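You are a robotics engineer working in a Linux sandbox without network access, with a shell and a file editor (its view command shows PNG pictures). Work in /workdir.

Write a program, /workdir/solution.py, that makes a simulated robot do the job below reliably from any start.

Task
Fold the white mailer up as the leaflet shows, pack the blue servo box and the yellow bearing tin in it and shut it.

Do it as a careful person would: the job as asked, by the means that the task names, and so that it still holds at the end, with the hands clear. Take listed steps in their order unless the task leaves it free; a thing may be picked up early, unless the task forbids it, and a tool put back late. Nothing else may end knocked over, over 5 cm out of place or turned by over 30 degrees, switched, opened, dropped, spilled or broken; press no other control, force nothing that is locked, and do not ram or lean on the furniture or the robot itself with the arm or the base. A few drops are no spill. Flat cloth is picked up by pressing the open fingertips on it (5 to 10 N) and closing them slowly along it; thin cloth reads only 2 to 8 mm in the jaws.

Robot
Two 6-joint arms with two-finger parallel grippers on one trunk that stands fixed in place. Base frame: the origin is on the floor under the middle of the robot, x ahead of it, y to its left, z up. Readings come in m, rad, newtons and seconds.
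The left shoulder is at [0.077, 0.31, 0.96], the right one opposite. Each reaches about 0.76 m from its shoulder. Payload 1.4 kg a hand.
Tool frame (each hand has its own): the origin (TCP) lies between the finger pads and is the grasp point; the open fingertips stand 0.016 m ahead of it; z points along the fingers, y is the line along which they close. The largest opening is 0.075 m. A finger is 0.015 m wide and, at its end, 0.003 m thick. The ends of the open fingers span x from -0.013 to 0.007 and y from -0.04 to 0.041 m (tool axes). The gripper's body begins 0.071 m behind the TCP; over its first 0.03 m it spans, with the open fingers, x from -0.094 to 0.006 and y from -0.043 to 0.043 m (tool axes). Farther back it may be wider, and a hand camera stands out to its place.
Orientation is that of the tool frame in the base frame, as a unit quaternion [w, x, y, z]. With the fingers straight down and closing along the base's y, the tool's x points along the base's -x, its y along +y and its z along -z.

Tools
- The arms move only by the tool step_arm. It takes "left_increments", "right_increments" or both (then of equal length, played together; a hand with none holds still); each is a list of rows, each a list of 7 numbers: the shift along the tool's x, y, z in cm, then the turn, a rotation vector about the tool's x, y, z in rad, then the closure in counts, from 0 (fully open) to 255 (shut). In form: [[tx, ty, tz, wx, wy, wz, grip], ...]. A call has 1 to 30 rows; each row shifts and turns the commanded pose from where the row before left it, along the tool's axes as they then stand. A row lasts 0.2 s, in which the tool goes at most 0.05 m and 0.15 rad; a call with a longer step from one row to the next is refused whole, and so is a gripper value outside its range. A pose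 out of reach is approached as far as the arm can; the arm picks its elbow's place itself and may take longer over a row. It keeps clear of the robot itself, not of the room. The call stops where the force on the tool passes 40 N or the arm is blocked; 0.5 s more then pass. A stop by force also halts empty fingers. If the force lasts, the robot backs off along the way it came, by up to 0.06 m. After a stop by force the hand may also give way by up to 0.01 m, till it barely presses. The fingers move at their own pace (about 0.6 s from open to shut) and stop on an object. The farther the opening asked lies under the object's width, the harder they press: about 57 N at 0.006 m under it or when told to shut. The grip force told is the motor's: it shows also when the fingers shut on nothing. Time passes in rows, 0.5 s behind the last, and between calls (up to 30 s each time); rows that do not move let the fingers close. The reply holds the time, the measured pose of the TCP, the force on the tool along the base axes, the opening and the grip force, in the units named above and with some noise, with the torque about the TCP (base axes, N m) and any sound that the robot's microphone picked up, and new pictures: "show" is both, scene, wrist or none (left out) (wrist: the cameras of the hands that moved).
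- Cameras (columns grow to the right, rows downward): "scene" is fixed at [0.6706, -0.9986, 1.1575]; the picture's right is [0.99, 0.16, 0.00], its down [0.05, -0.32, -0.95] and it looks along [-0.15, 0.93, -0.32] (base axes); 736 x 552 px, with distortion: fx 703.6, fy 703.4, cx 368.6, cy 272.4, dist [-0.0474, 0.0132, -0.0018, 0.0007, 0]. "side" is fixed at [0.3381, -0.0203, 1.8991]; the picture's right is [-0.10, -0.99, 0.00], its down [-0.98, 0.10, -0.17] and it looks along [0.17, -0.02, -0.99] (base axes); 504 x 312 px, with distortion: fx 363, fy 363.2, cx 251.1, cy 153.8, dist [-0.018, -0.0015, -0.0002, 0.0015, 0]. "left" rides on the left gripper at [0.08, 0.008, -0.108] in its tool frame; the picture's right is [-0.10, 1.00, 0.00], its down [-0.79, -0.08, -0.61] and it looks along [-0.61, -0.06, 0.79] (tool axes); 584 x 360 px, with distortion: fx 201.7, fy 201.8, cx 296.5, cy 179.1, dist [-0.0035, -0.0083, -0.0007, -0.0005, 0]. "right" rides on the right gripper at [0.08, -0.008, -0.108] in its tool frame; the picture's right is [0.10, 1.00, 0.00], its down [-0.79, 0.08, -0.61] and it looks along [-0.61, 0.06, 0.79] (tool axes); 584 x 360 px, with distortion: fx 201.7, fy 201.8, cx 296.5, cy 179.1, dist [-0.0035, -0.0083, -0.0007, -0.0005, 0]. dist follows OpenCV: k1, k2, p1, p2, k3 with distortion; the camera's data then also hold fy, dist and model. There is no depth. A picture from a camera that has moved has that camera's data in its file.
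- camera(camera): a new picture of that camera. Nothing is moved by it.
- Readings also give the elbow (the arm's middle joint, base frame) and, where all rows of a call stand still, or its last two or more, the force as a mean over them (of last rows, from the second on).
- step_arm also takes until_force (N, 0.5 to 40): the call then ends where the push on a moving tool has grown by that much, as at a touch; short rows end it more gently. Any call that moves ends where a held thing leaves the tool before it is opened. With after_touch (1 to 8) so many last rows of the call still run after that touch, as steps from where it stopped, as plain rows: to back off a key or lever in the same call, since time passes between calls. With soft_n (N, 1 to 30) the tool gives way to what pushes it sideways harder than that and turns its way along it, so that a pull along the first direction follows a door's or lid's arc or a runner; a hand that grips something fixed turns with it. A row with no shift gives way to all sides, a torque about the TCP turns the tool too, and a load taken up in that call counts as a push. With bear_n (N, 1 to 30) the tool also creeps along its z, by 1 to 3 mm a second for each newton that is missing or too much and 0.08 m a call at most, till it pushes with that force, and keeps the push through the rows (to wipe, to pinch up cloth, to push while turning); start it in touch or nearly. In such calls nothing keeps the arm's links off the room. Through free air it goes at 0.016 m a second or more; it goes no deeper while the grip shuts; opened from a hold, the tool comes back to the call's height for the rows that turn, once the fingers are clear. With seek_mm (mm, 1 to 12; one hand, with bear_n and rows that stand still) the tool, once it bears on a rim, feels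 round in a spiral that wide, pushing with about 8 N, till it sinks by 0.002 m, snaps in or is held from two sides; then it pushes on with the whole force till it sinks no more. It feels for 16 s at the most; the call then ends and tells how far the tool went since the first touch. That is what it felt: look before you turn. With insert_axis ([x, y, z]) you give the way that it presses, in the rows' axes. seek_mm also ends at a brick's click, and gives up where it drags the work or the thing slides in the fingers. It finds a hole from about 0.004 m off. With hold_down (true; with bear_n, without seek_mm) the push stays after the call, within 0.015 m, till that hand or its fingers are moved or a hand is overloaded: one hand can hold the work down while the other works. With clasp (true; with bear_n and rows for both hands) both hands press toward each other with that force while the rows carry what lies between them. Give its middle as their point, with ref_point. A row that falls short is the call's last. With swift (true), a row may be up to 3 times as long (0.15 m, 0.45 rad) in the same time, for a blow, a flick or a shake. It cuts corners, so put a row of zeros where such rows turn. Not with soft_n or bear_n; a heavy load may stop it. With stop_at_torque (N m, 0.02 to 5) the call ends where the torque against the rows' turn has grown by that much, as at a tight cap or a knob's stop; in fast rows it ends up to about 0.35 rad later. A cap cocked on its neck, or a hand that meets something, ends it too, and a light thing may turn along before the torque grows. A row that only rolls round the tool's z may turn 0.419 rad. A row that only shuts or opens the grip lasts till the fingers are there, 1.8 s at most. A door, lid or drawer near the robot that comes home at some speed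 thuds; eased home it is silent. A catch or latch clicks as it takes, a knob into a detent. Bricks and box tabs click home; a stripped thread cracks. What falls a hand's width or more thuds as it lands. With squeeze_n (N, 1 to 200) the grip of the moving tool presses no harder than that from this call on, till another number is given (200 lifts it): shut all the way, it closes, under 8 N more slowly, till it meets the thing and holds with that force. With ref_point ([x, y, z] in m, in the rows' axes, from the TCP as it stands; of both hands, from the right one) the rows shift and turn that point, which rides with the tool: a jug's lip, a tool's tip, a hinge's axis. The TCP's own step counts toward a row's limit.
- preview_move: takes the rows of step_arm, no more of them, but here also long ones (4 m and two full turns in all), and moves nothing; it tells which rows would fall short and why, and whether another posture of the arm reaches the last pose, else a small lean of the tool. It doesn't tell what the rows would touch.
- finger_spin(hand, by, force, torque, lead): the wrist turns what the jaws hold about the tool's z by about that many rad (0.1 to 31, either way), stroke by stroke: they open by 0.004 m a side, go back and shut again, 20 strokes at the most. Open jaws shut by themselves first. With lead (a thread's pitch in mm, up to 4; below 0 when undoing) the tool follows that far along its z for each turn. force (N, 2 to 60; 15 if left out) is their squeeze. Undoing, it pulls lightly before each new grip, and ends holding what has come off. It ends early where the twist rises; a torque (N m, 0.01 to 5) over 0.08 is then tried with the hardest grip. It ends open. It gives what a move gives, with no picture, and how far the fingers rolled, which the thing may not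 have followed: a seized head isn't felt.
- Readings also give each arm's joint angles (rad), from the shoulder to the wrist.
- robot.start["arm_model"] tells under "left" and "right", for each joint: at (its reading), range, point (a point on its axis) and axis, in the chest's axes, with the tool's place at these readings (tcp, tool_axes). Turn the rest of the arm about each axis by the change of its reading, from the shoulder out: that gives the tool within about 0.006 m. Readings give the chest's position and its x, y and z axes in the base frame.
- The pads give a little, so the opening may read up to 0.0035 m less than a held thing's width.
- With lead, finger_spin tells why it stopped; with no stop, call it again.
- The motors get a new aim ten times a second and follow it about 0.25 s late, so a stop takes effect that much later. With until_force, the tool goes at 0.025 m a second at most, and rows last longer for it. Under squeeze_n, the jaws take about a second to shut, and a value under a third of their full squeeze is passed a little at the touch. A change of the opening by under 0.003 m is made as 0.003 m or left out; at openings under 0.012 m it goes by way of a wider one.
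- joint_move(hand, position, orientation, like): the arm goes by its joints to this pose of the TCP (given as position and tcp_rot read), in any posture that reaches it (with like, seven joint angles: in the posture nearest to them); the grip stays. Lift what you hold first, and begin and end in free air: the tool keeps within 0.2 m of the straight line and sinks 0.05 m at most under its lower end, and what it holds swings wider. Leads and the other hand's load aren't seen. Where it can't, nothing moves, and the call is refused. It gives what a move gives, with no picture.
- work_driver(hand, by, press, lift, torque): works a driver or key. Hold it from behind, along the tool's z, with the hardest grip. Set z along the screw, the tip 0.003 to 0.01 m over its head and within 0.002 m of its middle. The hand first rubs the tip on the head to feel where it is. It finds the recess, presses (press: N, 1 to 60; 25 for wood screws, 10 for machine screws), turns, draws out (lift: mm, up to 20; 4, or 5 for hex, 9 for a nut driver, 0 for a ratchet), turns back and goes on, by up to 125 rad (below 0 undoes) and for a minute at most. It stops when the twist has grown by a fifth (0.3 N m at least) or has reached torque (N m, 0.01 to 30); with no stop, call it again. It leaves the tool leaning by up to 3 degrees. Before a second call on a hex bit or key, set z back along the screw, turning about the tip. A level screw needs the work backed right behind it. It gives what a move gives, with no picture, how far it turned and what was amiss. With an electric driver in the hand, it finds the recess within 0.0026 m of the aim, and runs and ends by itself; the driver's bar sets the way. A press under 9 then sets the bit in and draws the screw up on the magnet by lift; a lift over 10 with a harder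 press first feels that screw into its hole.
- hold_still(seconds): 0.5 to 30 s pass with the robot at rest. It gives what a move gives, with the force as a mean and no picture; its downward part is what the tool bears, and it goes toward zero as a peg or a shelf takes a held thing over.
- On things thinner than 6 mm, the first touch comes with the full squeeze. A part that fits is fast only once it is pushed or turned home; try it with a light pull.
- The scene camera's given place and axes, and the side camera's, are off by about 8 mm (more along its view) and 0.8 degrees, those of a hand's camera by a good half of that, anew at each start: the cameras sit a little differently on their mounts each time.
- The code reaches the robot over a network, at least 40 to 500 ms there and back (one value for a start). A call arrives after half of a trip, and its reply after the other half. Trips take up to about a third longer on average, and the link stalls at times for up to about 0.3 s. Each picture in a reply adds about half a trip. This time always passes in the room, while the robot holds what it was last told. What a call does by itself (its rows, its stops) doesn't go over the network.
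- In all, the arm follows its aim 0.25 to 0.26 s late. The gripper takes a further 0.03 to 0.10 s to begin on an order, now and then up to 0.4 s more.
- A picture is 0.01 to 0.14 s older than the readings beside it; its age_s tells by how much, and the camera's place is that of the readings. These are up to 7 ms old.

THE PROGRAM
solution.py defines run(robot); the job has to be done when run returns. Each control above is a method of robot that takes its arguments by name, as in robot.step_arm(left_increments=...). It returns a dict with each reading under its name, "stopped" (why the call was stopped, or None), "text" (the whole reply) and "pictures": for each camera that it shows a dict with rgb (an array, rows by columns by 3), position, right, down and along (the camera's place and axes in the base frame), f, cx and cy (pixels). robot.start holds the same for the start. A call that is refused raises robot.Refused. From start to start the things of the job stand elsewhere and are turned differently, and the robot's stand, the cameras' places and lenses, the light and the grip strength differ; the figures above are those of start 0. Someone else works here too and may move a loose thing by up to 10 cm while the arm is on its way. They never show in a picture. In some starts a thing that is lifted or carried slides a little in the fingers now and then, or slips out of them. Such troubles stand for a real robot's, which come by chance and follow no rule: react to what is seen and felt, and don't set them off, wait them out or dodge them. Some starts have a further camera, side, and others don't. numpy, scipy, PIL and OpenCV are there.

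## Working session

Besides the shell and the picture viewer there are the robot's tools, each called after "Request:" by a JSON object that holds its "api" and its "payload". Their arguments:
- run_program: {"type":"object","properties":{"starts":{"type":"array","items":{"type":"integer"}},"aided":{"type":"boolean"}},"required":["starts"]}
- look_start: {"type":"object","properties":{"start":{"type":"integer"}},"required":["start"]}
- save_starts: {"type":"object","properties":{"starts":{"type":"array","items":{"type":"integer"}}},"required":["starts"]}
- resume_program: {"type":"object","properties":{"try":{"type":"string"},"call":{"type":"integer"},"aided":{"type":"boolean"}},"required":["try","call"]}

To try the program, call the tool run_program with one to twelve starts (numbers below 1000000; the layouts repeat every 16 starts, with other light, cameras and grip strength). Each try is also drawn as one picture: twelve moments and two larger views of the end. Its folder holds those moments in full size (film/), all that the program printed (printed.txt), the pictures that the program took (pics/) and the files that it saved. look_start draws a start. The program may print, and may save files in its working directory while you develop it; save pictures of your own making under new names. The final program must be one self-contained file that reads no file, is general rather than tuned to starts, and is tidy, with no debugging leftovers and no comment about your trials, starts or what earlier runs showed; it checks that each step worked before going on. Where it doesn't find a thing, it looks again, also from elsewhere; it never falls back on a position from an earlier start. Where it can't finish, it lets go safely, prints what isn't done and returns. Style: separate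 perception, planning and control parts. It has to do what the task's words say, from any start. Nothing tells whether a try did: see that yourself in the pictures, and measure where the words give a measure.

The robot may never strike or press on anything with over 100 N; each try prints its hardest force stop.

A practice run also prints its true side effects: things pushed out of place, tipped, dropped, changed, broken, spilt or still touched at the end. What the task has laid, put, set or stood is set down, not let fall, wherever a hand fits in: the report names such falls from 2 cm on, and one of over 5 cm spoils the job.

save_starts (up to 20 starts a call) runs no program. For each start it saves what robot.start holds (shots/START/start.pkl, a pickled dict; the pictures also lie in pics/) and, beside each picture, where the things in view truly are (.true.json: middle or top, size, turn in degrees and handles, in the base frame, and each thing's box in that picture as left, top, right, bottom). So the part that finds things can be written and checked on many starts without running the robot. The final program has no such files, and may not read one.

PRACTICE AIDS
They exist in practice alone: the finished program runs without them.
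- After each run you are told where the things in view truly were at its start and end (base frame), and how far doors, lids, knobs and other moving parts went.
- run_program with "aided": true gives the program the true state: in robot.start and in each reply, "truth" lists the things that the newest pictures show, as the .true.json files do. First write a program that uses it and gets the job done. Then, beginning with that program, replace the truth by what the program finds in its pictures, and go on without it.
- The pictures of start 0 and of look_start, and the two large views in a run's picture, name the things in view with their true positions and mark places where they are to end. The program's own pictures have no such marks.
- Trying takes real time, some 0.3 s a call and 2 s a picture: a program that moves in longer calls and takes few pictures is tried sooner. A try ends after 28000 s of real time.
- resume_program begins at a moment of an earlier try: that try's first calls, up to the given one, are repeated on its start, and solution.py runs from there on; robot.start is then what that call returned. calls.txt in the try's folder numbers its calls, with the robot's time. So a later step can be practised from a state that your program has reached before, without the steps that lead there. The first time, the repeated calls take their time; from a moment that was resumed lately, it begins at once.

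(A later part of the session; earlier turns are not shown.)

```bash
cd /workdir; for r in 027 033 034 035 036 046 048 057 059 060 061 066 067 068 074 075 076; do echo "== $r"; awk '/^def main\(sp\)/{p=1} p' runs/${r}_start2/solution.py | cut -c1-330; done
```

```text
== 027
def main(sp):
    hands,name,S=begin(sp);B=S['B']
    w,_=plan_slide(hands.arms,B,on_table(.37,0,rad(-90)),.24);hands.move(w);note(angles(sp))
    checkpoint(hands,'P',B=truthB(hands))
    B=truthB(hands);h='left'
    hands.move({'right':park_pose('right')})
    w,e=first_free(hands.arms[h],(pinch_way(B@crease_frame('left lid wing'),.18,.0505,-t,0) for t in range(0,41,5)));note(e,deg(np.arccos(-w[0].tool[2,2])))
    hands.move({h:w[:4]});status(hands,B,'down',h)
    hands.move({h:w[4]},squeeze_n=9);status(hands,B,'pinch',h)
    hands.move({h:w[5:7]});status(hands,B,'up',h)
    hands.look('left')
    hands.move({h:w[7:]});status(hands,B,'free',h)
    checkpoint(hands,'wing',B=truthB(hands))
== 033
def main(sp):
    hands,name,S=begin(sp);B=truthB(hands)
    on,off=hold_way(B,(70,-5),leaning(150,38,-90),14)
    def P(th,x,o,**k):
        u=min(th/60,1);return W(B,polar('back wall',x,124,th,o),leaning(10-10*u,50+10*u,-85),**{'step':.012,**k})
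    R=leaning(10,50,-85)
    hands.move({'left':[W(B,(-165,180,70),R),W(B,(-160,180,30),R),W(B,(-155,180,10),R,step=.008),W(B,(-155,180,10),R,rest=1)],'right':on});status(hands,B,'ready',*HANDS)
    for x in(-125,-102): hands.move({'left':W(B,(x,180,10),R,step=.008)});status(hands,B,'in','left')
    for th,x,o in((10,-95,0),(20,-82,6),(40,-78,8),(70,-75,8),(90,-72,8),(108,-72,8)):
        hands.move({'left':P(th,x,o)});status(hands,B,th,'left')
        if th in(20,108): hands.look('scene')
    sp.hold_still(seconds=3)
    hands.move({'left':[P(th,-72,8,step=.025) for th in(90,70,50)]});status(hands,B,'back','left')
    on2,off2=hold_way(B,(145,-20),leaning(172,33,90),15)
    hands.move({'right':off});hands.move({'right':on2});status(hands,B,'held','right')
    checkpoint(hands,'b105',B=B)
    for th in(70,90,110,130,145,152):
        hands.move({'left':P(th,-72,8)});status(hands,B,th,'left')
    hands.look('scene')
    sp.hold_still(seconds=8)
    hands.move({'left':[P(th,-72,8,step=.025) for th in(130,110,90,70)]});status(hands,B,'back','left')
    checkpoint(hands,'b140',B=B)
== 034
def main(sp):
    hands,name,S=begin(sp);B=truthB(hands)
    on,off=hold_way(B,(70,-5),leaning(150,38,-90),14)
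    def P(th,x,o,lean,f=1.2,fx=0,b=None,**k):
        return W(B,polar('back wall',x,124,th,o),leaning(10-10*min(th/60,1) if b is None else b,lean,-85),0,f*rot_x(rad(th))@UP+[fx,0,0],**{'step':.012,**k})
    R=leaning(10,52,-85);only='BW L LLW ROW LBE'
    def st(t):
        p=where(hands,'left',B);note(t,p,round(deg(np.arctan2(p[2]-1.5,p[1]-56.5))),angles(sp,only))
    hands.move({'left':[W(B,(-165,180,70),R),W(B,(-160,180,30),R),W(B,(-155,180,10),R,step=.008),W(B,(-155,180,10),R,rest=1)],'right':on})
    hands.move({'left':W(B,(-102,180,10),R,0,(1,0,0),step=.008)});st('in')
    hands.move({'left':[P(12,-98,0,56,fx=1),P(30,-96,0,65,fx=1),P(46,-96,0,68,fx=1)]});st('up')
    sp.hold_still(seconds=2)
    hands.move({'left':[P(25,-100,0,65,0),P(7,-105,0,58,0)]});st('down')
    hands.move({'left':[P(7,-65,0,58,0,fx=.5)]});st('in')
    for th,x,o,l in((20,-60,6,68),(45,-60,8,70),(70,-60,8,65),(90,-60,8,60),(108,-60,8,60)):
        hands.move({'left':P(th,x,o,l)});st(th)
    hands.look('scene')
    sp.hold_still(seconds=3)
    hands.move({'left':[P(th,-60,8,60,0,step=.025) for th in(90,70,50)]});st('back')
    on2,off2=hold_way(B,(145,-20),leaning(172,33,90),15)
    hands.move({'right':off});hands.move({'right':on2});status(hands,B,'held','right')
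    checkpoint(hands,'b105',B=B)
    for th in(70,90,110,130,142,148):
        hands.move({'left':P(th,-60,8,60)});st(th)
    hands.look('scene')
    sp.hold_still(seconds=8)
    hands.move({'left':[P(th,-60,8,60,0,step=.025) for th in(130,110,90,70)]});st('back')
    hands.look('scene');note(angles(sp))
    checkpoint(hands,'b140',B=B)
== 035
def main(sp):
    hands,name,S=begin(sp);B=truthB(hands);A=ang(sp);L='left'
    hands.move({'right':[up(hands.goal['right'],.01,step=.008),up(hands.goal['right'],.08)],L:W(B,(-190,120,120),leaning(0,55,-85),step=.025)})
    on,off=hold_way(B,(55,32),leaning(145,27,-48),15)
    n='front wall';at=(30,28,45);path=[sweep(B,n,A,55,th,r,o,at,f,rf) for th,r,o,f,rf in((23,72,10,0,0),(23,56,12,1,1.5),(40,50,12,2,1.5),(60,48,10,2.3,.5),(90,48,8,2.5,0),(115,48,8,2.5,0),(135,48,8,2.5,0),(143,48,8,4,0))]
    hands.move({L:[W(B,(-190,-60,120),leaning(10,35,0)),up(path[0],.07),up(path[0],.02),path[0]],'right':on});status(hands,B,'on',*HANDS)
    for w in path[1:]: hands.move({L:w});seen(hands,L,B,n,A,'fw','FW BW')
    hands.look('scene');sp.hold_still(seconds=6)
    hands.move({L:[sweep(B,n,A,55,th,48,8,at,step=.025) for th in(110,80,65)]});seen(hands,L,B,n,A,'back','FW BW')
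    hands.move({L:up(hands.goal[L],.06)})
    checkpoint(hands,'front',B=B);B=truthB(hands);A=ang(sp)
    n='left front ear';path=[sweep(B,n,A,-92,th,40,8,(20-20*min(th/100,1),40,0),f) for th,f in((-20,0),(10,.8),(40,.8),(70,.8),(100,.8),(125,.8),(145,1.5))]
    hands.move({L:[up(path[0],.06),path[0]]})
    for w in path[1:]: hands.move({L:w});seen(hands,L,B,n,A,'ear','FW LFE')
    hands.look('scene');sp.hold_still(seconds=4)
    hands.move({L:[sweep(B,n,A,-92,th,42,8,(0,40,0),step=.025) for th in(110,70)]});seen(hands,L,B,n,A,'back','FW LFE')
    n='left back ear';path=[sweep(B,n,A,92,th,42,8,(b,l,-88),f) for th,b,l,f in((-25,0,50,0),(10,5,50,.8),(40,25,50,.8),(70,40,52,.8),(100,45,56,.8),(125,45,58,.8),(145,45,58,1.5))]
    out=-B[:3,0]
    hands.move({L:[W(B,(-170,0,90),leaning(0,45,-45)),up(up(path[0],.045,out),.03),up(path[0],.03,out),path[0]]})
    for w in path[1:]: hands.move({L:w});seen(hands,L,B,n,A,'ear','BW LBE LLW L')
    hands.look('scene');sp.hold_still(seconds=4)
    hands.move({L:[sweep(B,n,A,92,th,42,8,(40,52,-88),step=.025) for th in(110,70)]+[W(B,(-180,-20,100),leaning(20,45,-60))]});note(angles(sp))
    checkpoint(hands,'lears',B=B)
== 036
def main(sp):
    hands,name,S=begin(sp);B=truthB(hands);A=ang(sp);L='left'
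    hands.move({'right':[up(hands.goal['right'],.01,step=.008),up(hands.goal['right'],.08)],L:W(B,(-190,120,120),leaning(0,55,-85),step=.025)})
    on,off=hold_way(B,(35,20),leaning(165,35,-25),18)
    n='front wall';at=(28,42,20);path=[sweep(B,n,A,40,th,r,o,at,f) for th,r,o,f in((12,74,8,0),(23,55,14,.5),(38,52,13,1.5),(55,50,10,2),(75,49,7,2.3),(95,49,7,2.4),(115,49,7,2.4),(132,49,7,2.4),(140,49,7,4))]
    hands.move({L:[W(B,(-170,-60,120),leaning(10,35,0)),up(path[0],.07),up(path[0],.02),path[0]],'right':on});status(hands,B,'on',*HANDS)
    for w in path[1:]: hands.move({L:w});seen(hands,L,B,n,A,'fw','FW BW')
    hands.look('scene');sp.hold_still(seconds=6)
    hands.move({L:[sweep(B,n,A,40,th,49,7,at,step=.025) for th in(110,80,65)]});seen(hands,L,B,n,A,'back','FW BW')
    hands.move({L:up(hands.goal[L],.06)})
    checkpoint(hands,'front',B=B);B=truthB(hands);A=ang(sp)
    n='left front ear';path=[sweep(B,n,A,-92,th,40,8,(20-20*min(th/100,1),40,0),f) for th,f in((-20,0),(10,.8),(40,.8),(70,.8),(100,.8),(125,.8),(145,1.5))]
    hands.move({L:[up(path[0],.06),path[0]]})
    for w in path[1:]: hands.move({L:w});seen(hands,L,B,n,A,'ear','FW LFE')
    hands.look('scene');sp.hold_still(seconds=4)
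    hands.move({L:[sweep(B,n,A,-92,th,42,8,(0,40,0),step=.025) for th in(110,70)]});seen(hands,L,B,n,A,'back','FW LFE')
    n='left back ear';path=[sweep(B,n,A,92,th,42,8,(b,l,-88),f) for th,b,l,f in((-25,0,50,0),(10,5,50,.8),(40,25,50,.8),(70,40,52,.8),(100,45,56,.8),(125,45,58,.8),(145,45,58,1.5))]
    out=-B[:3,0]
    hands.move({L:[W(B,(-170,0,90),leaning(0,45,-45)),up(up(path[0],.045,out),.03),up(path[0],.03,out),path[0]]})
    for w in path[1:]: hands.move({L:w});seen(hands,L,B,n,A,'ear','BW LBE LLW L')
    hands.look('scene');sp.hold_still(seconds=4)
    hands.move({L:[sweep(B,n,A,92,th,42,8,(40,52,-88),step=.025) for th in(110,70)]+[W(B,(-180,-20,100),leaning(20,45,-60))]});note(angles(sp))
    checkpoint(hands,'lears',B=B)
== 046
def main(sp):
    hands,name,S=begin(sp)
    back_wall(hands);note(angles(sp));checkpoint(hands,'back')
    front_wall(hands);note(angles(sp));checkpoint(hands,'front');hands.look('scene')
    ears(hands,'left');checkpoint(hands,'lears')
== 048
def main(sp):
    hands,name,S=begin(sp);L='left';R='right';B=truthB(hands)
    leave(hands,R,B);on,off=holder(hands,L,B,(35,20),(165,35,-25),18);hands.move({L:on})
    ears(hands,R);B=truthB(hands);leave(hands,L,B)
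    on,off=holder(hands,R,B,(35,10),(165,30,-25),18);hands.move({R:on})
    B=truthB(hands);C=B@crease_frame('left outer wall')
    def st(t): note(t,*inner_tip(hands,L,C),round(hands.width(L)*1000),hands.reply['left_gripper_force'],angles(sp,'LOW LWT LIW FW BW LFE LBE RFE RBE'))
    enter,rise,over,home,off=roll_way(B,L)
    hands.move({L:enter+rise[:3]+[fing(B,L,P2(100,60),55,15,P2(.8,150),t=13),fing(B,L,P2(100,85),55,35,P2(.8,170),t=18)]},squeeze_n=12);st('risen')
    hands.move({L:[fing(B,L,P2(100,60),55,30,step=.02),fing(B,L,P2(88,40),55,20,step=.02)]});st('back')
    leave(hands,R,B);checkpoint(hands,'raised')
    B=truthB(hands);w=ear_hold(B,R)
    hands.move({R:w[:4]});st('on');note(where(hands,R,B))
    for k in w[4:]: hands.move({R:k});st('close');note(where(hands,R,B),hands.width(R))
    hands.look('right');hands.look('scene')
    checkpoint(hands,'earhold')
== 057
def main(sp):
    hands,name,S=begin(sp);L='left';R='right';B=truthB(hands);st=side_log(hands,L,B)
    hands.move({L:[fing(B,L,(85,115),50,30,step=.02),chain(B,L,22,62,10,r=50,off=(10,15),step=.02)]},squeeze_n=10);st('out')
    for s,r,d,f,off in(((35,62,12),46,42,(-.3,0),(0,0)),((50,62,12),42,42,(-.5,0),(0,2)),((65,62,12),42,45,(-.8,0),(0,6)),((80,62,12),42,45,(-1,0),(0,8))):
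        hands.move({L:chain(B,L,*s,r,d,f,off)});st(s)
    hands.move({R:[E_(B,R,g,rest=1) for g in(60,48,36,24)]});st('closed')
    checkpoint(hands,'upright')
    for s,r,d,f,off in(((90,62,12),42,45,(-3,0),(0,8)),((90,75,20),42,45,(-3,-.5),(0,0)),((90,85,35),38,42,(-3,-1.2),(0,0)),((90,88,52),30,45,(-2,-1.2),(0,0)),((90,88,70),20,48,(-1,-1),(0,0))):
        hands.move({L:chain(B,L,*s,r,d,f,off)});st(s)
    for q in(8,14,22,32):
        hands.move({L:jaws(B,L,(-3.5,13),0,0,(0,0),rest=4)},squeeze_n=q);st(q)
    hands.move({L:roll_way(B,L)[-1]});st('off');hands.look('left')
    checkpoint(hands,'lside')
== 059
def main(sp):
    hands,name,S=begin(sp);L='left';R='right';B=truthB(hands);st0=side_log(hands,L,B)
    def st(t): st0(t);note('     ',*[now(sp,'left '+k) for k in('outer wall','wall top','inner wall')])
    hands.move({L:[fing(B,L,(-30,60),0,60,step=.02),fing(B,L,(-25,22),0,55,step=.012)]});st('in')
    for f in((1,0),(2,0),(3,0),(4.5,0),(6,0),(6,-3),(4,-3),(2,-2)):
        hands.move({L:fing(B,L,(-9,22),0,55,f,rest=2)});st(f)
    hands.move({L:[fing(B,L,(-25,22),0,55),fing(B,L,(-25,90),0,55,step=.02)]});st('off')
    Rr=leaning(0,15,-20)
    def P(y,z,f=(0,0),**k): return W(B,(-98.3-y,-15,z),Rr,0,(-f[0],0,f[1]),**k)
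    hands.move({L:[P(0,110),P(-3,85,step=.02),P(-5,66,(0,-1),step=.008,rest=1)]});st('on')
    for y,z,f in((-6,64,(-1,-10)),(-6,63,(-2,-20)),(-6,62,(-2,-30))):
        hands.move({L:P(y,z,f,rest=2)});st(f)
    hands.move({L:[P(-5,64),P(-5,90)]});st('off')
== 060
def main(sp):
    hands,name,S=begin(sp);L='left';R='right';B=truthB(hands)
    def st(t): note(t,where(hands,L,B),where(hands,R,B),*[now(sp,'left '+k) for k in('outer wall','wall top','inner wall')],angles(sp,'FW BW L'))
    def P(x,z,f=(0,0),**k): return W(B,(x,-36,z),leaning(25,55,-90),0,(f[0],0,f[1]),**k)
    def Q(x,z,f=(0,0),**k): return W(B,(x,-8,z),leaning(168,45,3),0,(f[0],0,f[1]),**k)
    hands.move({L:[W(B,(-140,-30,110),leaning(15,30,-90)),P(-105,95),P(-88,80,step=.015),P(-88,64,(0,-2),step=.008),P(-88,63,(0,-6),rest=1)]});st('ridge')
    hands.move({R:[E_(B,R,40,1,rest=1),up(E_(B,R,60),.02,step=.01),up(E_(B,R,60),.09),W(B,(20,-10,150),leaning(170,40,90)),Q(-20,125),Q(-55,60,step=.02),Q(-70,32,step=.01)]});st('in')
    checkpoint(hands,'two')
    for fo,fd in((3,6),(6,6),(10,6),(14,6),(10,14),(10,22),(6,28),(2,28)):
        hands.move({L:P(-88,62,(fo,-fd),rest=2),R:Q(-85,28,(-fo,0),rest=2)});st((fo,fd))
    hands.look('scene')
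    hands.move({L:[P(-88,63,(0,-6))],R:Q(-70,32)});hands.move({L:P(-95,85)});st('off')
== 061
def main(sp):
    hands,name,S=begin(sp);L='left';R='right';B=truthB(hands);st0=side_log(hands,L,B)
    def st(t): st0(t);note('     ',*[now(sp,'left '+k) for k in('outer wall','wall top','inner wall')])
    hands.move({L:[chain(B,L,*s,r,d,f,off) for s,r,d,f,off in(((90,62,12),42,45,(-2,0),(0,8)),((90,80,20),42,45,(-2,-.5),(0,0)),((90,90,35),38,42,(-2,-1.2),(0,0)),((90,92,55),28,45,(-1,-1.2),(0,0)))]});st('hook')
    hands.move({R:[E_(B,R,44,2,rest=1),up(E_(B,R,60),.02,step=.01),up(E_(B,R,60),.06)]});st('free')
    hands.move({L:[chain(B,L,90,88,66,18,48,(0,-.5)),fing(B,L,(-23,10),0,26)]});st('low')
    checkpoint(hands,'low')
    for q in(8,14,22,32):
        hands.move({L:jaws(B,L,(-3.5 if q>14 else -7,10),0,0,(0,0),rest=4)},squeeze_n=q);st(q)
        if hands.width(L)<.011: break
    sp.hold_still(seconds=2);st('held')
    hands.move({L:jaws(B,L,(-3.5,10),0,12,rest=3)});st('loose')
    hands.move({L:jaws(B,L,(-12,12),0,45,rest=3)});st('open')
    hands.move({L:jaws(B,L,(-15,85),0,60,step=.02)});st('off');hands.look('left')
    checkpoint(hands,'lside')
== 066
def main(sp):
    hands,name,S=begin(sp);L='left';R='right';B=truthB(hands)
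    grip_side(hands,L,B);B=truthB(hands);note(angles(sp))
    ears(hands,R);checkpoint(hands,'rears')
    first_raise(hands,R,truthB(hands));checkpoint(hands,'rraised')
    if now(sp,'right outer wall')<20: return
    prefold(hands,R,truthB(hands));second_raise(hands,R,truthB(hands));checkpoint(hands,'rup')
    hook(hands,R,truthB(hands));click(hands,R,truthB(hands))
    B=truthB(hands);off_side(hands,R,B);off_side(hands,L,B);note(angles(sp));hands.look('right');hands.look('scene')
    checkpoint(hands,'sides')
== 067
def main(sp):
    hands,name,S=begin(sp);L='left';R='right'
    prefold(hands,R,truthB(hands))
    if now(sp,'right wall top')<38: return
    second_raise(hands,R,truthB(hands));checkpoint(hands,'rup')
    hook(hands,R,truthB(hands));click(hands,R,truthB(hands))
    B=truthB(hands);off_side(hands,R,B);off_side(hands,L,B);note(angles(sp));hands.look('right');hands.look('scene')
    checkpoint(hands,'sides')
== 068
def main(sp):
    hands,name,S=begin(sp);L='left';R='right'
    prefold(hands,R,truthB(hands))
    if now(sp,'right wall top')<38: return
    second_raise(hands,R,truthB(hands));checkpoint(hands,'rup')
    hook(hands,R,truthB(hands));click(hands,R,truthB(hands))
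    B=truthB(hands);off_side(hands,R,B);off_side(hands,L,B);note(angles(sp));hands.look('right');hands.look('scene')
    checkpoint(hands,'sides')
== 074
def main(sp):
    hands,name,S=begin(sp);L='left';R='right';B=truthB(hands)
    if name=='sides':
        hands.move({h:[Way(pose(mm(-60,-100*SIDE[h],30))@hands.goal[h].tool),park_pose(h)] for h in HANDS});note(angles(sp,'L'))
        pack(hands,L,'blue servo box',-33,46,y=-2);hands.move({L:park_pose(L)})
        pack(hands,R,'yellow bearing tin',32,49,y=-2)
        checkpoint(hands,'packed');name='packed'
    if name=='packed':
        B=truthB(hands)
        hands.move({h:W(B,(200*SIDE[h],0,140),leaning(*mir(h,0,40,-90))) for h in HANDS})
        grip_lid(hands,L,B);tuck(hands,R,B);hands.move({R:W(B,(200,20,150),leaning(*mir(R,0,45,-90)))})
        wing(hands,R,B);off_lid(hands,L,B);wing(hands,L,B);off_wing(hands,R,B);off_wing(hands,L,B)
        checkpoint(hands,'wings')
    B=truthB(hands);st=lid_log(hands,R,B)
    V=lambda *a,**k:wedge(B,R,*a,**{'r':31,'x':52,'lean':-28,**k})
    hands.move({R:[W(B,(200,30,170),leaning(*mir(R,0,40,-90))),V(0,35,x=150,lean=-15,extra=20,step=.03),V(0,35,lean=-15,extra=20)]},squeeze_n=10);st('over')
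    for t,P in((65,1),(90,3),(110,5)):
        hands.move({R:V(0,t,extra=6 if t<110 else 0,P=P)});st(t)
    checkpoint(hands,'wedge')
    for a,P,f in((8,7,1.5),(16,5,1),(28,3,.5),(40,2,.3),(52,1.5,0),(60,1.3,0),(68,1.3,0)):
        hands.move({R:V(a,113,f=f,P=P)});st(a)
    hands.look('scene')
    checkpoint(hands,'entered')
== 075
def main(sp):
    hands,name,S=begin(sp);L='left';R='right';B=truthB(hands)
    if name=='sides':
        hands.move({h:[Way(pose(mm(-60,-100*SIDE[h],30))@hands.goal[h].tool),park_pose(h)] for h in HANDS});note(angles(sp,'L'))
        pack(hands,L,'blue servo box',-33,46,y=-2);hands.move({L:park_pose(L)})
        pack(hands,R,'yellow bearing tin',32,49,y=-2)
        checkpoint(hands,'packed');name='packed'
    if name=='packed':
        B=truthB(hands)
        hands.move({h:W(B,(200*SIDE[h],0,140),leaning(*mir(h,0,40,-90))) for h in HANDS})
        grip_lid(hands,L,B);tuck(hands,R,B);hands.move({R:W(B,(200,20,150),leaning(*mir(R,0,45,-90)))})
        wing(hands,R,B);off_lid(hands,L,B);wing(hands,L,B);off_wing(hands,R,B)
        checkpoint(hands,'wings')
    B=truthB(hands);st=lid_log(hands,R,B)
    V=lambda *a,**k:wedge(B,R,*a,**{'r':31,'x':52,'lean':-28,**k})
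    hands.move({R:[W(B,(200,30,170),leaning(*mir(R,0,40,-90))),V(0,20,x=150,lean=-15,extra=20,step=.03),V(0,20,lean=-15,extra=20)]},squeeze_n=10);st('over')
    for t,P,f in((45,1,1),(70,3,1),(90,4,0),(110,5,0)):
        hands.move({R:V(0,t,extra=6 if t<110 else 0,P=P,f=f)});st(t)
    off_wing(hands,L,B);st('alone')
    checkpoint(hands,'wedge')
    for a,P,f in((8,7,1.5),(16,5,1),(28,3,.5),(40,2,.3),(52,1.5,0),(60,1.3,0),(68,1.3,0)):
        hands.move({R:V(a,113,f=f,P=P)});st(a)
    hands.look('scene')
    checkpoint(hands,'entered')
== 076
def main(sp):
    hands,name,S=begin(sp);L='left';R='right';B=truthB(hands)
    if name=='sides':
        hands.move({h:[Way(pose(mm(-60,-100*SIDE[h],30))@hands.goal[h].tool),park_pose(h)] for h in HANDS});note(angles(sp,'L'))
        pack(hands,L,'blue servo box',-33,46,y=-2);hands.move({L:park_pose(L)})
        pack(hands,R,'yellow bearing tin',32,49,y=-2)
        checkpoint(hands,'packed');name='packed'
    if name=='packed':
        B=truthB(hands)
        hands.move({h:W(B,(200*SIDE[h],0,140),leaning(*mir(h,0,40,-90))) for h in HANDS})
        grip_lid(hands,L,B);tuck(hands,R,B);hands.move({R:W(B,(200,20,150),leaning(*mir(R,0,45,-90)))})
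        wing(hands,R,B);off_lid(hands,L,B);wing(hands,L,B);off_wing(hands,R,B)
        checkpoint(hands,'wings')
    B=truthB(hands);st=lid_log(hands,R,B)
    V=lambda *a,**k:wedge(B,R,*a,**{'r':31,'x':52,'lean':-28,**k})
    hands.move({R:[W(B,(200,30,170),leaning(*mir(R,0,40,-90))),V(0,-5,r=36,x=150,lean=-10,extra=8,step=.03),V(0,-5,r=36,lean=-10,extra=8)]},squeeze_n=10);st('over')
    for t,P,f in((45,1,1),(70,3,1),(90,4,0),(110,5,0)):
        hands.move({R:V(0,t,extra=6 if t<110 else 0,P=P,f=f)});st(t)
    off_wing(hands,L,B);st('alone')
    checkpoint(hands,'wedge')
    for a,P,f in((8,7,1.5),(16,5,1),(28,3,.5),(40,2,.3),(52,1.5,0),(60,1.3,0),(68,1.3,0)):
        hands.move({R:V(a,113,f=f,P=P)});st(a)
    hands.look('scene')
    checkpoint(hands,'entered')
```

```bash
cd /workdir; for r in 033 034 035 059 060 061 066 074 075 076; do echo "== $r"; sed 's/  */ /g;s/\[ /[/g' runs/${r}_start2/log.txt | cut -c1-130 | head -32; done
```

```text
== 033
resumed /workdir/runs/032_start2/ck_scored.pkl 0.0008
ready l[-154.6 178.3 11.4] w0/0 F[0 -1 1] r[68.9 -12.5 4.4] w0/18 F[0 -1 19] FW=23 LIW=20 LLW=24 RIW=21 @397,6,-86
in l[-127.8 179.7 9.6] w0/0 F[-1 3 -2] FW=23 LLW=27 RIW=21 @397,6,-86
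in l[-109.1 181.9 9.1] w0/0 F[-3 5 -1] FW=23 LLW=43 RIW=21 @397,6,-86
10 l[-102.7 181.3 19.6] w0/0 F[-2 -2 -1] BW=2 FW=23 LLW=52 RIW=21 @398,6,-86
20 l[-97.9 182.7 25.7] w0/0 F[-4 6 -4] BW=4 FW=23 LLW=52 L=2 RIW=21 @399,5,-87
40 l[-94.3 170.5 58. ] w0/0 F[-3 4 -3] BW=16 FW=23 LLW=57 L=9 RIW=21 ROW=1 @400,5,-87 tilt 1
70 l[-90. 123. 104.8] w0/0 F[-4 9 -2] BW=48 FW=23 LLW=70 L=9 RIW=21 ROW=1 @400,5,-87 tilt 1
90 l[-71.8 64.7 120.8] w0/0 F[0 -1 -1] BW=17 FW=23 LIW=20 LLW=43 RIW=21 ROW=1 @400,5,-87
108 l[-73.1 27. 120. ] w0/0 F[-1 6 -2] BW=17 FW=23 LIW=20 RIW=21 ROW=1 @400,5,-87
back l[-74.4 142.7 94.4] w0/0 F[0 -9 1] BW=17 FW=23 LLW=43 L=-1 RIW=21 ROW=1 @400,5,-87
held r[142.4 -21. 4. ] w0/19 F[1 1 17] BW=17 FW=23 LLW=43 L=-1 RIW=21 @400,6,-88
CHECKPOINT b105 call 87
70 l[-72.6 105.6 114. ] w0/0 F[-1 4 0] BW=17 FW=23 LLW=43 L=-1 RIW=21 RWT=1 @400,6,-88
90 l[-72.8 64.7 124.9] w0/0 F[-1 4 -1] BW=17 FW=23 LIW=20 LLW=43 RIW=21 RWT=1 @400,6,-88
110 l[-71.9 21.6 120.9] w0/0 F[0 4 -2] BW=17 FW=23 LIW=20 RIW=21 RWT=1 @400,6,-88
130 l[-71.8 -18.6 104.2] w0/0 F[-1 2 -1] BW=17 FW=23 LIW=20 RIW=21 RWT=1 @400,6,-88
145 l[-71.8 -41. 83. ] w0/0 F[0 1 1] BW=17 FW=23 LIW=20 RIW=21 RWT=1 @400,6,-88
152 l[-71.3 -49.8 69.6] w0/0 F[-2 0 3] BW=17 FW=23 LIW=20 RIW=21 RWT=1 @400,6,-88
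back l[-71.7 106.2 117.2] w0/0 F[1 -6 2] BW=17 FW=23 LLW=43 L=-1 RIW=21 RWT=1 @400,6,-88
CHECKPOINT b140 call 97
calls 97 real 55
== 034
resumed /workdir/runs/032_start2/ck_scored.pkl 0.0008
in [-105.4 178.6 8.2] 3 BW=0 LBE=0 LLW=46 L=-0 ROW=0 @397,6,-86
up [-99.2 145.6 81.1] 42 BW=36 LBE=0 LLW=42 L=8 ROW=1 @398,6,-86 tilt 1
down [-106.4 180.8 20.3] 9 BW=15 LBE=0 LLW=26 L=1 ROW=1 @398,6,-86
in [-73. 182. 15.6] 6 BW=15 LBE=0 LLW=53 L=1 ROW=1 @399,5,-87
20 [-64.4 176.9 36. ] 16 BW=24 LBE=0 LLW=43 L=2 ROW=1 @401,4,-88
45 [-66.5 154.1 72.5] 36 BW=42 LBE=0 LLW=34 L=6 ROW=1 @401,4,-88 tilt 1
70 [-66.3 106.8 103.9] 64 BW=70 LBE=0 LLW=26 L=6 ROW=2 @401,4,-88 tilt 2
90 [-62.3 66.5 120.5] 85 BW=90 LBE=0 LLW=26 L=6 ROW=1 @401,4,-88
108 [-61.7 28.6 117.5] 104 BW=108 LBE=0 LLW=26 L=6 ROW=1 @401,4,-88
back [-62.7 141.8 91.3] 46 BW=60 LBE=0 LLW=26 L=1 ROW=1 @401,4,-88
held r[143.1 -23.4 3.9] w0/18 F[-1 0 16] BW=60 FW=23 LLW=27 L=1 RIW=21 @401,4,-88
CHECKPOINT b105 call 88
70 [-61.2 103.9 112.9] 67 BW=75 LBE=0 LLW=26 L=1 ROW=2 @401,4,-88 tilt 2
90 [-60.1 63.6 122.7] 87 BW=93 LBE=0 LLW=26 L=2 ROW=2 @400,4,-88 tilt 2
110 [-62.1 22.3 119.5] 106 BW=111 LBE=0 LLW=26 L=4 ROW=2 @398,5,-87 tilt 2
130 [-60.7 -15.3 101.3] 126 LBE=0 LLW=26 L=5 ROW=-0 @398,5,-87
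142 [-60.4 -30.6 87.1] 135 LBE=-1 LLW=26 L=9 ROW=-0 @398,5,-87
148 [-60.3 -37. 78.9] 140 LBE=-4 LLW=26 L=12 ROW=-0 @398,5,-87
back [-61. 107.9 118.2] 66 BW=81 LBE=-1 LLW=26 L=1 ROW=-0 @397,5,-87
BW=81 FW=23 LBE=-1 LLW=26 L=1 RBE=-1 RFE=1 RIW=21 RWT=1 @397,5,-87
CHECKPOINT b140 call 99
calls 99 real 60
== 035
resumed /workdir/runs/034_start2/ck_b140.pkl 0.0005
on l[-56.5 -128. 21.2] w0/0 F[0 0 2] r[54.3 26.9 6.4] w0/19 F[0 0 20] BW=80 FW=23 L=1 RBE=-1 RFE=1 RIW=21 RWT=1 @397,4,-87
fw al55 r59 th11 BW=80 FW=18 @397,4,-87
fw al58 r54 th24 BW=80 FW=29 @399,5,-88
fw al63 r50 th43 BW=80 FW=41 @403,6,-90
fw al74 r41 th65 BW=78 FW=46 @412,10,-96
fw al80 r34 th78 BW=78 FW=40 @420,10,-100
fw al85 r21 th83 BW=77 FW=26 @427,8,-104
fw al88 r14 th94 BW=77 FW=19 @431,7,-105
back al56 r51 th55 BW=77 FW=24 @431,6,-106
CHECKPOINT front call 114
ear al-90 r43 th12 FW=10 LFE=-1 @431,6,-106
ear al-91 r44 th38 FW=10 LFE=-1 @431,6,-106
ear al-93 r43 th64 FW=10 LFE=-1 @431,6,-106
ear al-95 r42 th91 FW=10 LFE=-1 @431,6,-106
ear al-95 r43 th118 FW=10 LFE=-1 @431,6,-106
ear al-98 r40 th139 FW=10 LFE=-1 @431,6,-106
back al-93 r42 th61 FW=10 LFE=-1 @431,6,-106
Traceback (most recent call last):
 File "solution.py", line 920, in run
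 try: main(sp)
 ~~~~^^^^
 File "solution.py", line 999, in main
 hands.move({L:[W(B,(-170,0,90),leaning(0,45,-45)),up(up(path[0],.045,out),.03),up(path[0],.03,out),path[0]]})
 ~~~~~~~~~~^^^^^^^^^^^^^^^^^^^^^^^^^^^^^^^^^^^^^^^^^^^^^^^^^^^^^^^^^^^^^^^^^^^^^^^^^^^^^^^^^^^^^^^^^^^^^^^^^^^
 File "solution.py", line 786, in move
 raise Unfinished(f"the {hand} hand cannot reach {np.round(point.tool[:3, 3], 3)}")
<run_path>.Unfinished: the left hand cannot reach [0.496 0.161 0.816]

calls 124 real 37
== 059
resumed /workdir/runs/058_start2/ck_lside.pkl 0.0005
in [-23.1 19.7] [31.4 19.4] 54 0.0 [-1. 2.] FW=90 LBE=90 LFE=90 LIW=103 LOW=90 LWT=71 @397,-2,-87
 89.5 71.2 103.0
(1, 0) [-11.7 20.3] [43.1 19.5] 55 1.4 [-5. -2.] LBE=90 LFE=90 LIW=103 LLW=7 LOW=90 LWT=71 @397,-2,-87 tilt 1
 89.5 71.1 103.0
(2, 0) [-11.2 21.9] [43.8 20.9] 55 0.8 [-5. -2.] LBE=90 LFE=90 LIW=103 LLW=7 LOW=90 LWT=71 @398,-1,-87 tilt 1
 89.5 71.1 103.0
(3, 0) [-9.7 21.6] [45.3 20.5] 55 1.6 [-4. -1.] LBE=90 LFE=90 LIW=103 LLW=7 LOW=90 LWT=71 @398,1,-87 tilt 1
 89.5 71.1 103.0
(4.5, 0) [0.4 19.7] [55.4 20.7] 55 1.4 [-3. -1.] LBE=90 LFE=89 LIW=103 LLW=7 LOW=90 LWT=71 @395,12,-88 tilt 1
 89.5 71.1 103.0
(6, 0) [7.6 19. ] [62.5 21.5] 55 1.1 [-3. -0.] LBE=90 LFE=89 LIW=103 LLW=7 LOW=90 LWT=71 @393,19,-89
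 89.5 71.1 103.0
(6, -3) [26.7 14.7] [80.8 21. ] 54 0.2 [-1. 3.] FW=84 LBE=90 LFE=89 LIW=103 LOW=90 LWT=71 @385,40,-88
 89.5 71.2 103.0
(4, -3) [24.1 13. ] [78.3 18.7] 54 0.1 [2. 1.] FW=83 LBE=90 LFE=89 LIW=103 LOW=90 LWT=71 @385,42,-89
 89.5 71.2 102.9
(2, -2) [12.4 15.1] [66.8 18.6] 54 0.0 [1. 0.] FW=83 LBE=90 LFE=89 LIW=103 LOW=90 LWT=71 @386,42,-89
 89.5 71.3 102.8
off [-23. 89.3] [31.5 89.6] 54 0.1 [1. -2.] LBE=90 LFE=89 LIW=103 LLW=7 LOW=90 LWT=71 @390,28,-89
 89.5 71.3 102.6
on [-3.2 64.4] [-3.2 64.4] 0 42.2 [0. 1.] FW=83 LBE=90 LFE=89 LIW=102 LLW=7 LOW=89 LWT=71 @396,31,-92
 89.4 71.4 102.5
 #168 the left forearm leant on something, up to 5 N
(-1, -10) [-7.3 56.2] [-7.3 56.2] 0 40.9 [2. 3.] FW=83 LBE=90 LFE=89 LIW=102 LLW=7 LOW=89 LWT=72 @396,30,-92 tilt 1
 89.4 71.5 102.4
 #169 the left forearm leant on something, up to 13 N
(-2, -20) [-13.5 54.3] [-13.5 54.3] 0 42.1 [3. 7.] BW=91 FW=83 LBE=90 LFE=89 LIW=102 LOW=89 LWT=72 @396,29,-92 tilt 2
 89.4 71.6 102.2
 #170 the left forearm leant on something, up to 20 N
(-2, -30) [-7.4 27.5] [-7.4 27.5] 0 41.6 [2. 6.] BW=81 FW=83 LBE=89 LFE=89 LIW=84 LOW=88 LWT=74 @397,30,-92 tilt 12
 88.4 73.5 83.9
== 060
resumed /workdir/runs/058_start2/ck_lside.pkl 0.0005
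ridge [-86.2 -34.6 65.7] [92.2 4.6 53.8] 89.5 71.7 102.3 @397,-2,-87
in [-86.5 -34.3 65.1] [-61.4 -3.8 23.3] 88.8 78.3 64.0 BW=83 FW=85 L=-0 @397,-1,-87
CHECKPOINT two call 160
(3, 6) [-86.1 -34.7 64.4] [-79.4 -3.8 17. ] 88.9 81.4 86.1 BW=83 FW=84 L=-0 @399,0,-85
(6, 6) [-83. -47.3 53.9] [-107.8 -8.8 30.7] 88.1 77.5 73.4 BW=83 FW=83 L=-0 @395,36,-86
(10, 6) [-79. -53.3 53.9] [-128.4 -6.5 46.4] 86.5 67.0 68.8 BW=82 FW=82 L=-0 @392,54,-83
(14, 6) [-78.6 -54.4 54.4] [-129.9 -4.1 48. ] 86.3 65.6 69.1 BW=82 FW=82 L=-0 @391,55,-83
(10, 14) [-79. -54.2 54.3] [-131.4 -6.2 48.8] 86.5 64.8 72.3 BW=82 FW=82 L=-0 @391,55,-83 tilt 1
 #166 left hand out of reach, approached as far as the arm can: row 2 (row 2: the arm would meet the robot's body; short by 0.019 
(10, 22) [-79.4 -58.7 47.9] [-137.1 -8.3 52.2] 86.5 64.8 71.2 BW=82 FW=82 L=-0 @391,55,-83 tilt 1
 #167 left hand out of reach, approached as far as the arm can: row 1 (row 1: the arm would meet the robot's body; short by 0.013 
(6, 28) [-79.7 -58.5 47.3] [-134. -7.6 52.1] 86.5 64.7 69.8 BW=82 FW=82 L=-0 @391,55,-83 tilt 1
 #168 left hand out of reach, approached as far as the arm can: row 1 (row 1: the arm would meet the robot's body; short by 0.009 
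(2, 28) [-81.3 -57.6 45.7] [-122.7 -6.5 49.9] 86.0 66.8 59.3 BW=82 FW=81 L=-0 @390,55,-83
off [-111.8 -65.5 43.2] [-62.3 -9. 33.2] 83.5 63.1 52.3 BW=82 FW=79 L=-0 @379,83,-81
calls 171 real 24
== 061
resumed /workdir/runs/057_start2/ck_upright.pkl 0.0006
hook [-28. 33.4] [5.8 39.7] 34 2.8 [4. 8.] FW=88 LBE=90 LFE=89 LIW=53 LOW=89 LWT=94 @397,1,-86
 88.9 93.8 53.4
free [-29.5 32.7] [4. 38.8] 34 1.4 [3. 5.] BW=87 FW=85 LBE=90 LFE=90 LIW=51 LLW=7 LOW=90 LWT=97 @402,1,-84
 90.4 96.6 51.3
low [-29.4 22.3] [-4.6 22. ] 25 5.2 [-1. 8.] BW=87 FW=86 LBE=90 LFE=90 LIW=61 LLW=7 LOW=90 LWT=98 @402,-5,-85
 90.2 98.0 60.8
CHECKPOINT low call 143
8 [-26.7 22.2] [-4.5 21.4] 22 6.5 [-2. 2.] BW=87 FW=85 LBE=89 LFE=89 LIW=69 LLW=7 LOW=89 LWT=93 @402,-6,-86
 89.0 93.2 69.0
14 [-26.1 22.1] [-4.6 21.3] 22 11.7 [0. 4.] BW=87 FW=85 LBE=89 LFE=89 LIW=71 LLW=7 LOW=89 LWT=92 @402,-6,-86
 88.9 91.5 71.4
22 [-23.9 22.3] [-4.9 21.4] 19 18.1 [-0. 4.] BW=86 FW=84 LBE=89 LFE=89 LIW=81 LLW=7 LOW=89 LWT=85 @402,-6,-86
 88.9 84.8 81.2
32 [-22.4 22.4] [-5.5 21.5] 17 27.8 [-0. 4.] BW=86 FW=84 LBE=89 LFE=89 LIW=88 LLW=7 LOW=89 LWT=80 @402,-7,-86
 88.9 80.0 88.3
held [-22.4 22.4] [-5.5 21.5] 17 27.8 [-0. 4.] BW=86 FW=84 LBE=89 LFE=89 LIW=95 LLW=7 LOW=89 LWT=76 @402,-7,-86
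 89.1 76.0 94.6
loose [-19.9 22.2] [-5.9 21.5] 14 20.6 [-1. 5.] BW=86 FW=84 LBE=89 LFE=89 LIW=98 LLW=7 LOW=89 LWT=74 @402,-7,-86
 89.2 73.8 98.4
open [-32.8 13.2] [12.2 13. ] 45 0.1 [1. 2.] BW=86 FW=84 LBE=89 LFE=89 LIW=99 LLW=7 LOW=89 LWT=74 @402,-7,-86
 89.2 73.6 98.6
off [-44.1 86.3] [15.9 86.3] 60 0.0 [-0. -0.] FW=84 LBE=89 LFE=89 LIW=99 LLW=7 LOW=89 LWT=74 @402,-7,-86
 89.2 73.6 98.6
CHECKPOINT lside call 153
calls 153 real 24
== 066
resumed /workdir/runs/064_start2/ck_lside.pkl 0.0008
BW=88 FW=88 LBE=90 LFE=90 LIW=98 LLW=7 LOW=90 LWT=83 L=-1 RBE=72 RFE=83 @409,-6,-90
ear al88 r39 th159 BW=88 FW=88 RBE=72 RFE=169 @409,-6,-90
ear al-96 r40 th151 BW=88 FW=88 RBE=157 RFE=96 @409,-6,-90
BW=88 FW=88 LBE=90 LFE=90 LIW=98 LLW=7 LOW=90 LWT=83 RFE=96 RIW=21 @409,-6,-90
CHECKPOINT rears call 203
risen [8 103] [28 74] 35 0 [2 0] 70/8/36 FW=88 RBE=89 RFE=96 @409,-6,-90
back [67 56] [78 39] 20 0 [-2 2] 37/2/24 FW=88 RBE=89 RFE=96 @409,-6,-90
CHECKPOINT rraised call 206
in [26 37] [61 16] 40 0 [2 4] 26/4/30 FW=88 RBE=89 RFE=96 @409,-6,-90
sq [50 36] [55 35] 4 24 [3 1] 28/21/37 FW=88 RBE=89 RFE=96 @411,-5,-89
(24, 92) [52 32] [56 32] 4 25 [9 7] 22/33/34 FW=88 RBE=89 RFE=96 @412,-5,-88 tilt 1
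(14, 100) [41 32] [46 32] 4 54 [13 12] 21/38/30 FW=88 RBE=89 RFE=96 @417,4,-87 tilt 1
(6, 108) [25 33] [30 33] 5 54 [21 18] 21/34/34 FW=88 RBE=89 RFE=96 @424,18,-86 tilt 2
off [25 92] [60 98] 36 0 [1 -2] 28/16/23 FW=88 RBE=89 RFE=96 @416,12,-88
out [70 74] [109 14] 70 0 [-1 2] 25/15/22 FW=88 RBE=89 RFE=96 @416,12,-88
(35, 58, 12) [37 82] [68 36] 56 0 [0 -1] 24/15/22 FW=88 RBE=89 RFE=96 @416,12,-88
(50, 58, 12) [21 92] [54 41] 60 0 [6 -1] 35/16/22 FW=88 RBE=89 RFE=96 @416,12,-88
(65, 58, 12) [-8 118] [23 63] 64 0 [4 7] 70/16/22 FW=88 RBE=89 RFE=96 @416,13,-88
(80, 58, 12) [-34 116] [1 61] 65 6 [6 6] 90/7/15 FW=88 RBE=92 RFE=96 @416,13,-88
CHECKPOINT rup call 219
(90, 60, 12) [-45 108] [1 62] 65 5 [11 11] 91/13/22 FW=88 RBE=96 RFE=96 @416,13,-88
(90, 75, 22) [-61 82] [0 62] 64 6 [6 13] 91/26/39 FW=88 RBE=96 RFE=96 @416,13,-88
(90, 80, 40) [-63 68] [0 62] 64 8 [4 14] 91/30/48 FW=88 RBE=96 RFE=96 @416,13,-88
(90, 80, 62) [-61 60] [2 61] 63 6 [2 17] 90/31/54 FW=88 RBE=94 RFE=96 @416,13,-88
 #224 stopped in row 4 (right hand): the held thing left the tool
(90, 78, 78) [-1 30] [45 30] 46 7 [10 14] 42/32/41 FW=87 RBE=89 RFE=83 @418,10,-88
full [-6 51] [-3 51] 3 25 [4 24] 90/-1/4 FW=84 RBE=91 RFE=91 @418,11,-87
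loose [-17 53] [-2 53] 15 1 [3 13] 90/-2/3 FW=84 RBE=90 RFE=91 @418,11,-87
light [-6 53] [-3 53] 3 7 [4 14] 90/-1/4 FW=84 RBE=90 RFE=91 @418,11,-87
down [-7 47] [-4 47] 3 7 [6 34] 90/-1/4 FW=84 RBE=90 RFE=91 @418,11,-87
full [-5 52] [-2 52] 2 54 [3 22] 90/0/3 FW=84 RBE=92 RFE=91 @418,11,-87
== 074
resumed /workdir/runs/068_start2/ck_sides.pkl 0.0003
 @409,-6,-90
grip 0.0455 16.1 [-3.6 2.6 3.4]
down 0.0455 [-37.6 -3.3 8.2] [-1.8, 1.4, 4.3] BW=89 FW=89 L=-1 @409,-6,-90
[-0.038 -0.004 0.013] 0.0 0 BW=89 FW=89 L=-1 @409,-6,-90
grip 0.048 16.3 [-1.2 2.1 3.7]
down 0.048 [34.4 -3.8 7.2] [-2.4, -2.7, 6.0] BW=89 FW=89 L=-1 @409,-6,-90
[0.032 -0.006 0.011] 1.0 0 BW=89 FW=89 L=-1 @409,-6,-90
CHECKPOINT packed call 252
lid grip [-63. -2. 56.] 2 54 LLW=2 L=-0 RLW=0 TF=0 @406,-6,-90
tuck grip [51. -2. 117.] 2 54 LLW=2 L=-0 RLW=0 TF=0 @405,-6,-90
30 [52. -9. 118.] 2 54 LLW=2 L=1 RLW=0 TF=27 @405,-7,-91
60 [52. -12. 115.] 2 54 LLW=2 L=1 RLW=0 TF=58 @405,-7,-91
Traceback (most recent call last):
 File "solution.py", line 933, in run
 try: main(sp)
 ~~~~^^^^
 File "solution.py", line 1307, in main
 grip_lid(hands,L,B);tuck(hands,R,B);hands.move({R:W(B,(200,20,150),leaning(*mir(R,0,45,-90)))})
 ~~~~^^^^^^^^^^^
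 File "solution.py", line 1284, in tuck
 for t in(30,60,85,top): hands.move({h:T(t,52,0)});st(t)
 ~~~~~~~~~~^^^^^^^^^^^^^^^
 File "solution.py", line 779, in move
 raise Unfinished(f"the {hand} hand cannot reach {np.round(point.tool[:3, 3], 3)}")
<run_path>.Unfinished: the right hand cannot reach [0.43 -0.077 0.914]

calls 257 real 43
== 075
resumed /workdir/runs/074_start2/ck_packed.pkl 0.0005
lid grip [-63. -3. 56.] 2 54 LLW=2 L=-0 RLW=0 TF=0 @406,-6,-90
tuck grip [51. -2. 118.] 2 54 LLW=2 L=-0 RLW=0 TF=-0 @405,-6,-90
75 [52. -13. 112.] 2 54 LLW=2 L=1 RLW=0 TF=74 @405,-7,-91
off [178. -21. 140.] 30 0 LLW=2 L=0 RLW=0 TF=36 @404,-7,-91
behind [124. 28. 56.] 16 0 LLW=2 L=0 RLW=0 TF=36 @404,-7,-91
half [100. -12. 56.] 44 0 LLW=3 L=-1 RLW=69 TF=36 @400,-4,-92
in [62. -15. 54.] 42 0 LLW=3 L=-1 RLW=134 TF=36 @402,-4,-91
shut [46. -5. 54.] 10 0 LLW=2 L=-1 RLW=172 TF=36 @405,-5,-90
off lid [-190. -0. 58.] 44 0 LLW=7 L=-1 RLW=172 TF=36 @405,-4,-92
behind [-126. 27. 53.] 17 0 LLW=7 L=-1 RLW=172 TF=36 @405,-3,-92
half [-102. -12. 54.] 44 0 LLW=73 L=-1 RLW=172 TF=36 @404,-5,-91
in [-64. -11. 54.] 42 1 LLW=130 L=-2 RLW=172 TF=36 @405,-5,-92
shut [-49. -3. 55.] 11 2 LLW=169 L=-2 RLW=172 TF=36 @406,-5,-92
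off wing [187. -17. 55.] 74 0 LLW=172 L=-1 RLW=103 TF=36 @408,-8,-89
CHECKPOINT wings call 269
over [73. 70. 195.] 34 0 LLW=172 L=-1 RLW=103 TF=37 @414,-6,-87 tilt 1
45 [70. 50. 184.] 30 0 LLW=172 L=-1 RLW=103 TF=52 @409,-1,-90 tilt 1
70 [72. 45. 172.] 40 1 LLW=172 L=-0 RLW=103 TF=70 @408,2,-92
90 [72. 43. 162.] 43 1 LLW=172 L=-0 RLW=103 TF=87 @408,2,-92
110 [72. 41. 149.] 35 10 LLW=172 L=1 RLW=103 TF=116 @408,2,-92 tilt 1
off wing [-191. -15. 58.] 75 0 LLW=104 L=2 RLW=103 TF=60 @406,20,-91
alone [60. 36. 131.] 36 0 LLW=104 L=2 RLW=103 TF=60 @406,20,-91
CHECKPOINT wedge call 277
8 [65. 11. 113.] 36 0 LLW=103 L=2 RLW=103 TF=60 @405,21,-91
16 [61. 1. 118.] 36 0 LLW=103 L=2 RLW=103 TF=60 @405,21,-91
28 [59. -12. 116.] 36 0 LLW=103 L=2 RLW=103 TF=60 @405,21,-91
40 [56. -23. 109.] 36 0 LLW=103 L=2 RLW=103 TF=60 @405,21,-91
52 [53. -31. 96.] 36 0 LLW=103 L=2 RLW=103 TF=60 @405,21,-91
60 [54. -37. 81.] 36 0 LLW=103 L=2 RLW=103 @405,21,-91
68 [49. -38. 77.] 36 0 LLW=103 L=2 RLW=103 @406,21,-91
CHECKPOINT entered call 286
== 076
resumed /workdir/runs/075_start2/ck_wings.pkl 0.0005
over [50. 70. 201.] 26 0 LLW=172 L=-1 RLW=103 TF=36 @409,-9,-89
45 [50. 49. 188.] 32 0 LLW=172 L=2 RLW=103 TF=51 @409,-9,-89
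70 [51. 43. 177.] 40 0 LLW=172 L=3 RLW=103 TF=71 @410,-9,-89
90 [51. 42. 163.] 43 1 LLW=172 L=3 RLW=103 TF=93 @410,-9,-89
110 [50. 42. 152.] 36 6 LLW=172 L=3 RLW=103 TF=116 @410,-9,-89
off wing [-191. -15. 58.] 75 0 LLW=107 L=3 RLW=103 TF=116 @410,-9,-89
alone [51. 41. 152.] 36 5 LLW=107 L=3 RLW=103 TF=116 @410,-9,-89
CHECKPOINT wedge call 277
 #278 stopped in row 2 (right hand): the held thing left the tool
8 [52. 20. 149.] 34 7 LLW=103 L=13 RLW=103 TF=116 @403,-9,-89
16 [52. 8. 144.] 34 7 LLW=103 L=20 RLW=103 TF=116 @403,-9,-89
28 [52. -8. 133.] 34 7 LLW=103 L=32 RLW=103 TF=116 @403,-9,-89
40 [52. -21. 118.] 34 7 LLW=103 L=45 RLW=103 TF=116 @403,-9,-89
52 [52. -29. 102.] 34 5 LLW=103 L=57 RLW=103 TF=116 @404,-9,-88
60 [52. -34. 90.] 34 4 LLW=103 L=65 RLW=103 TF=115 @405,-9,-88
68 [53. -38. 77.] 34 3 LLW=103 L=73 RLW=103 TF=114 @405,-11,-88
CHECKPOINT entered call 287
calls 287 real 28
```

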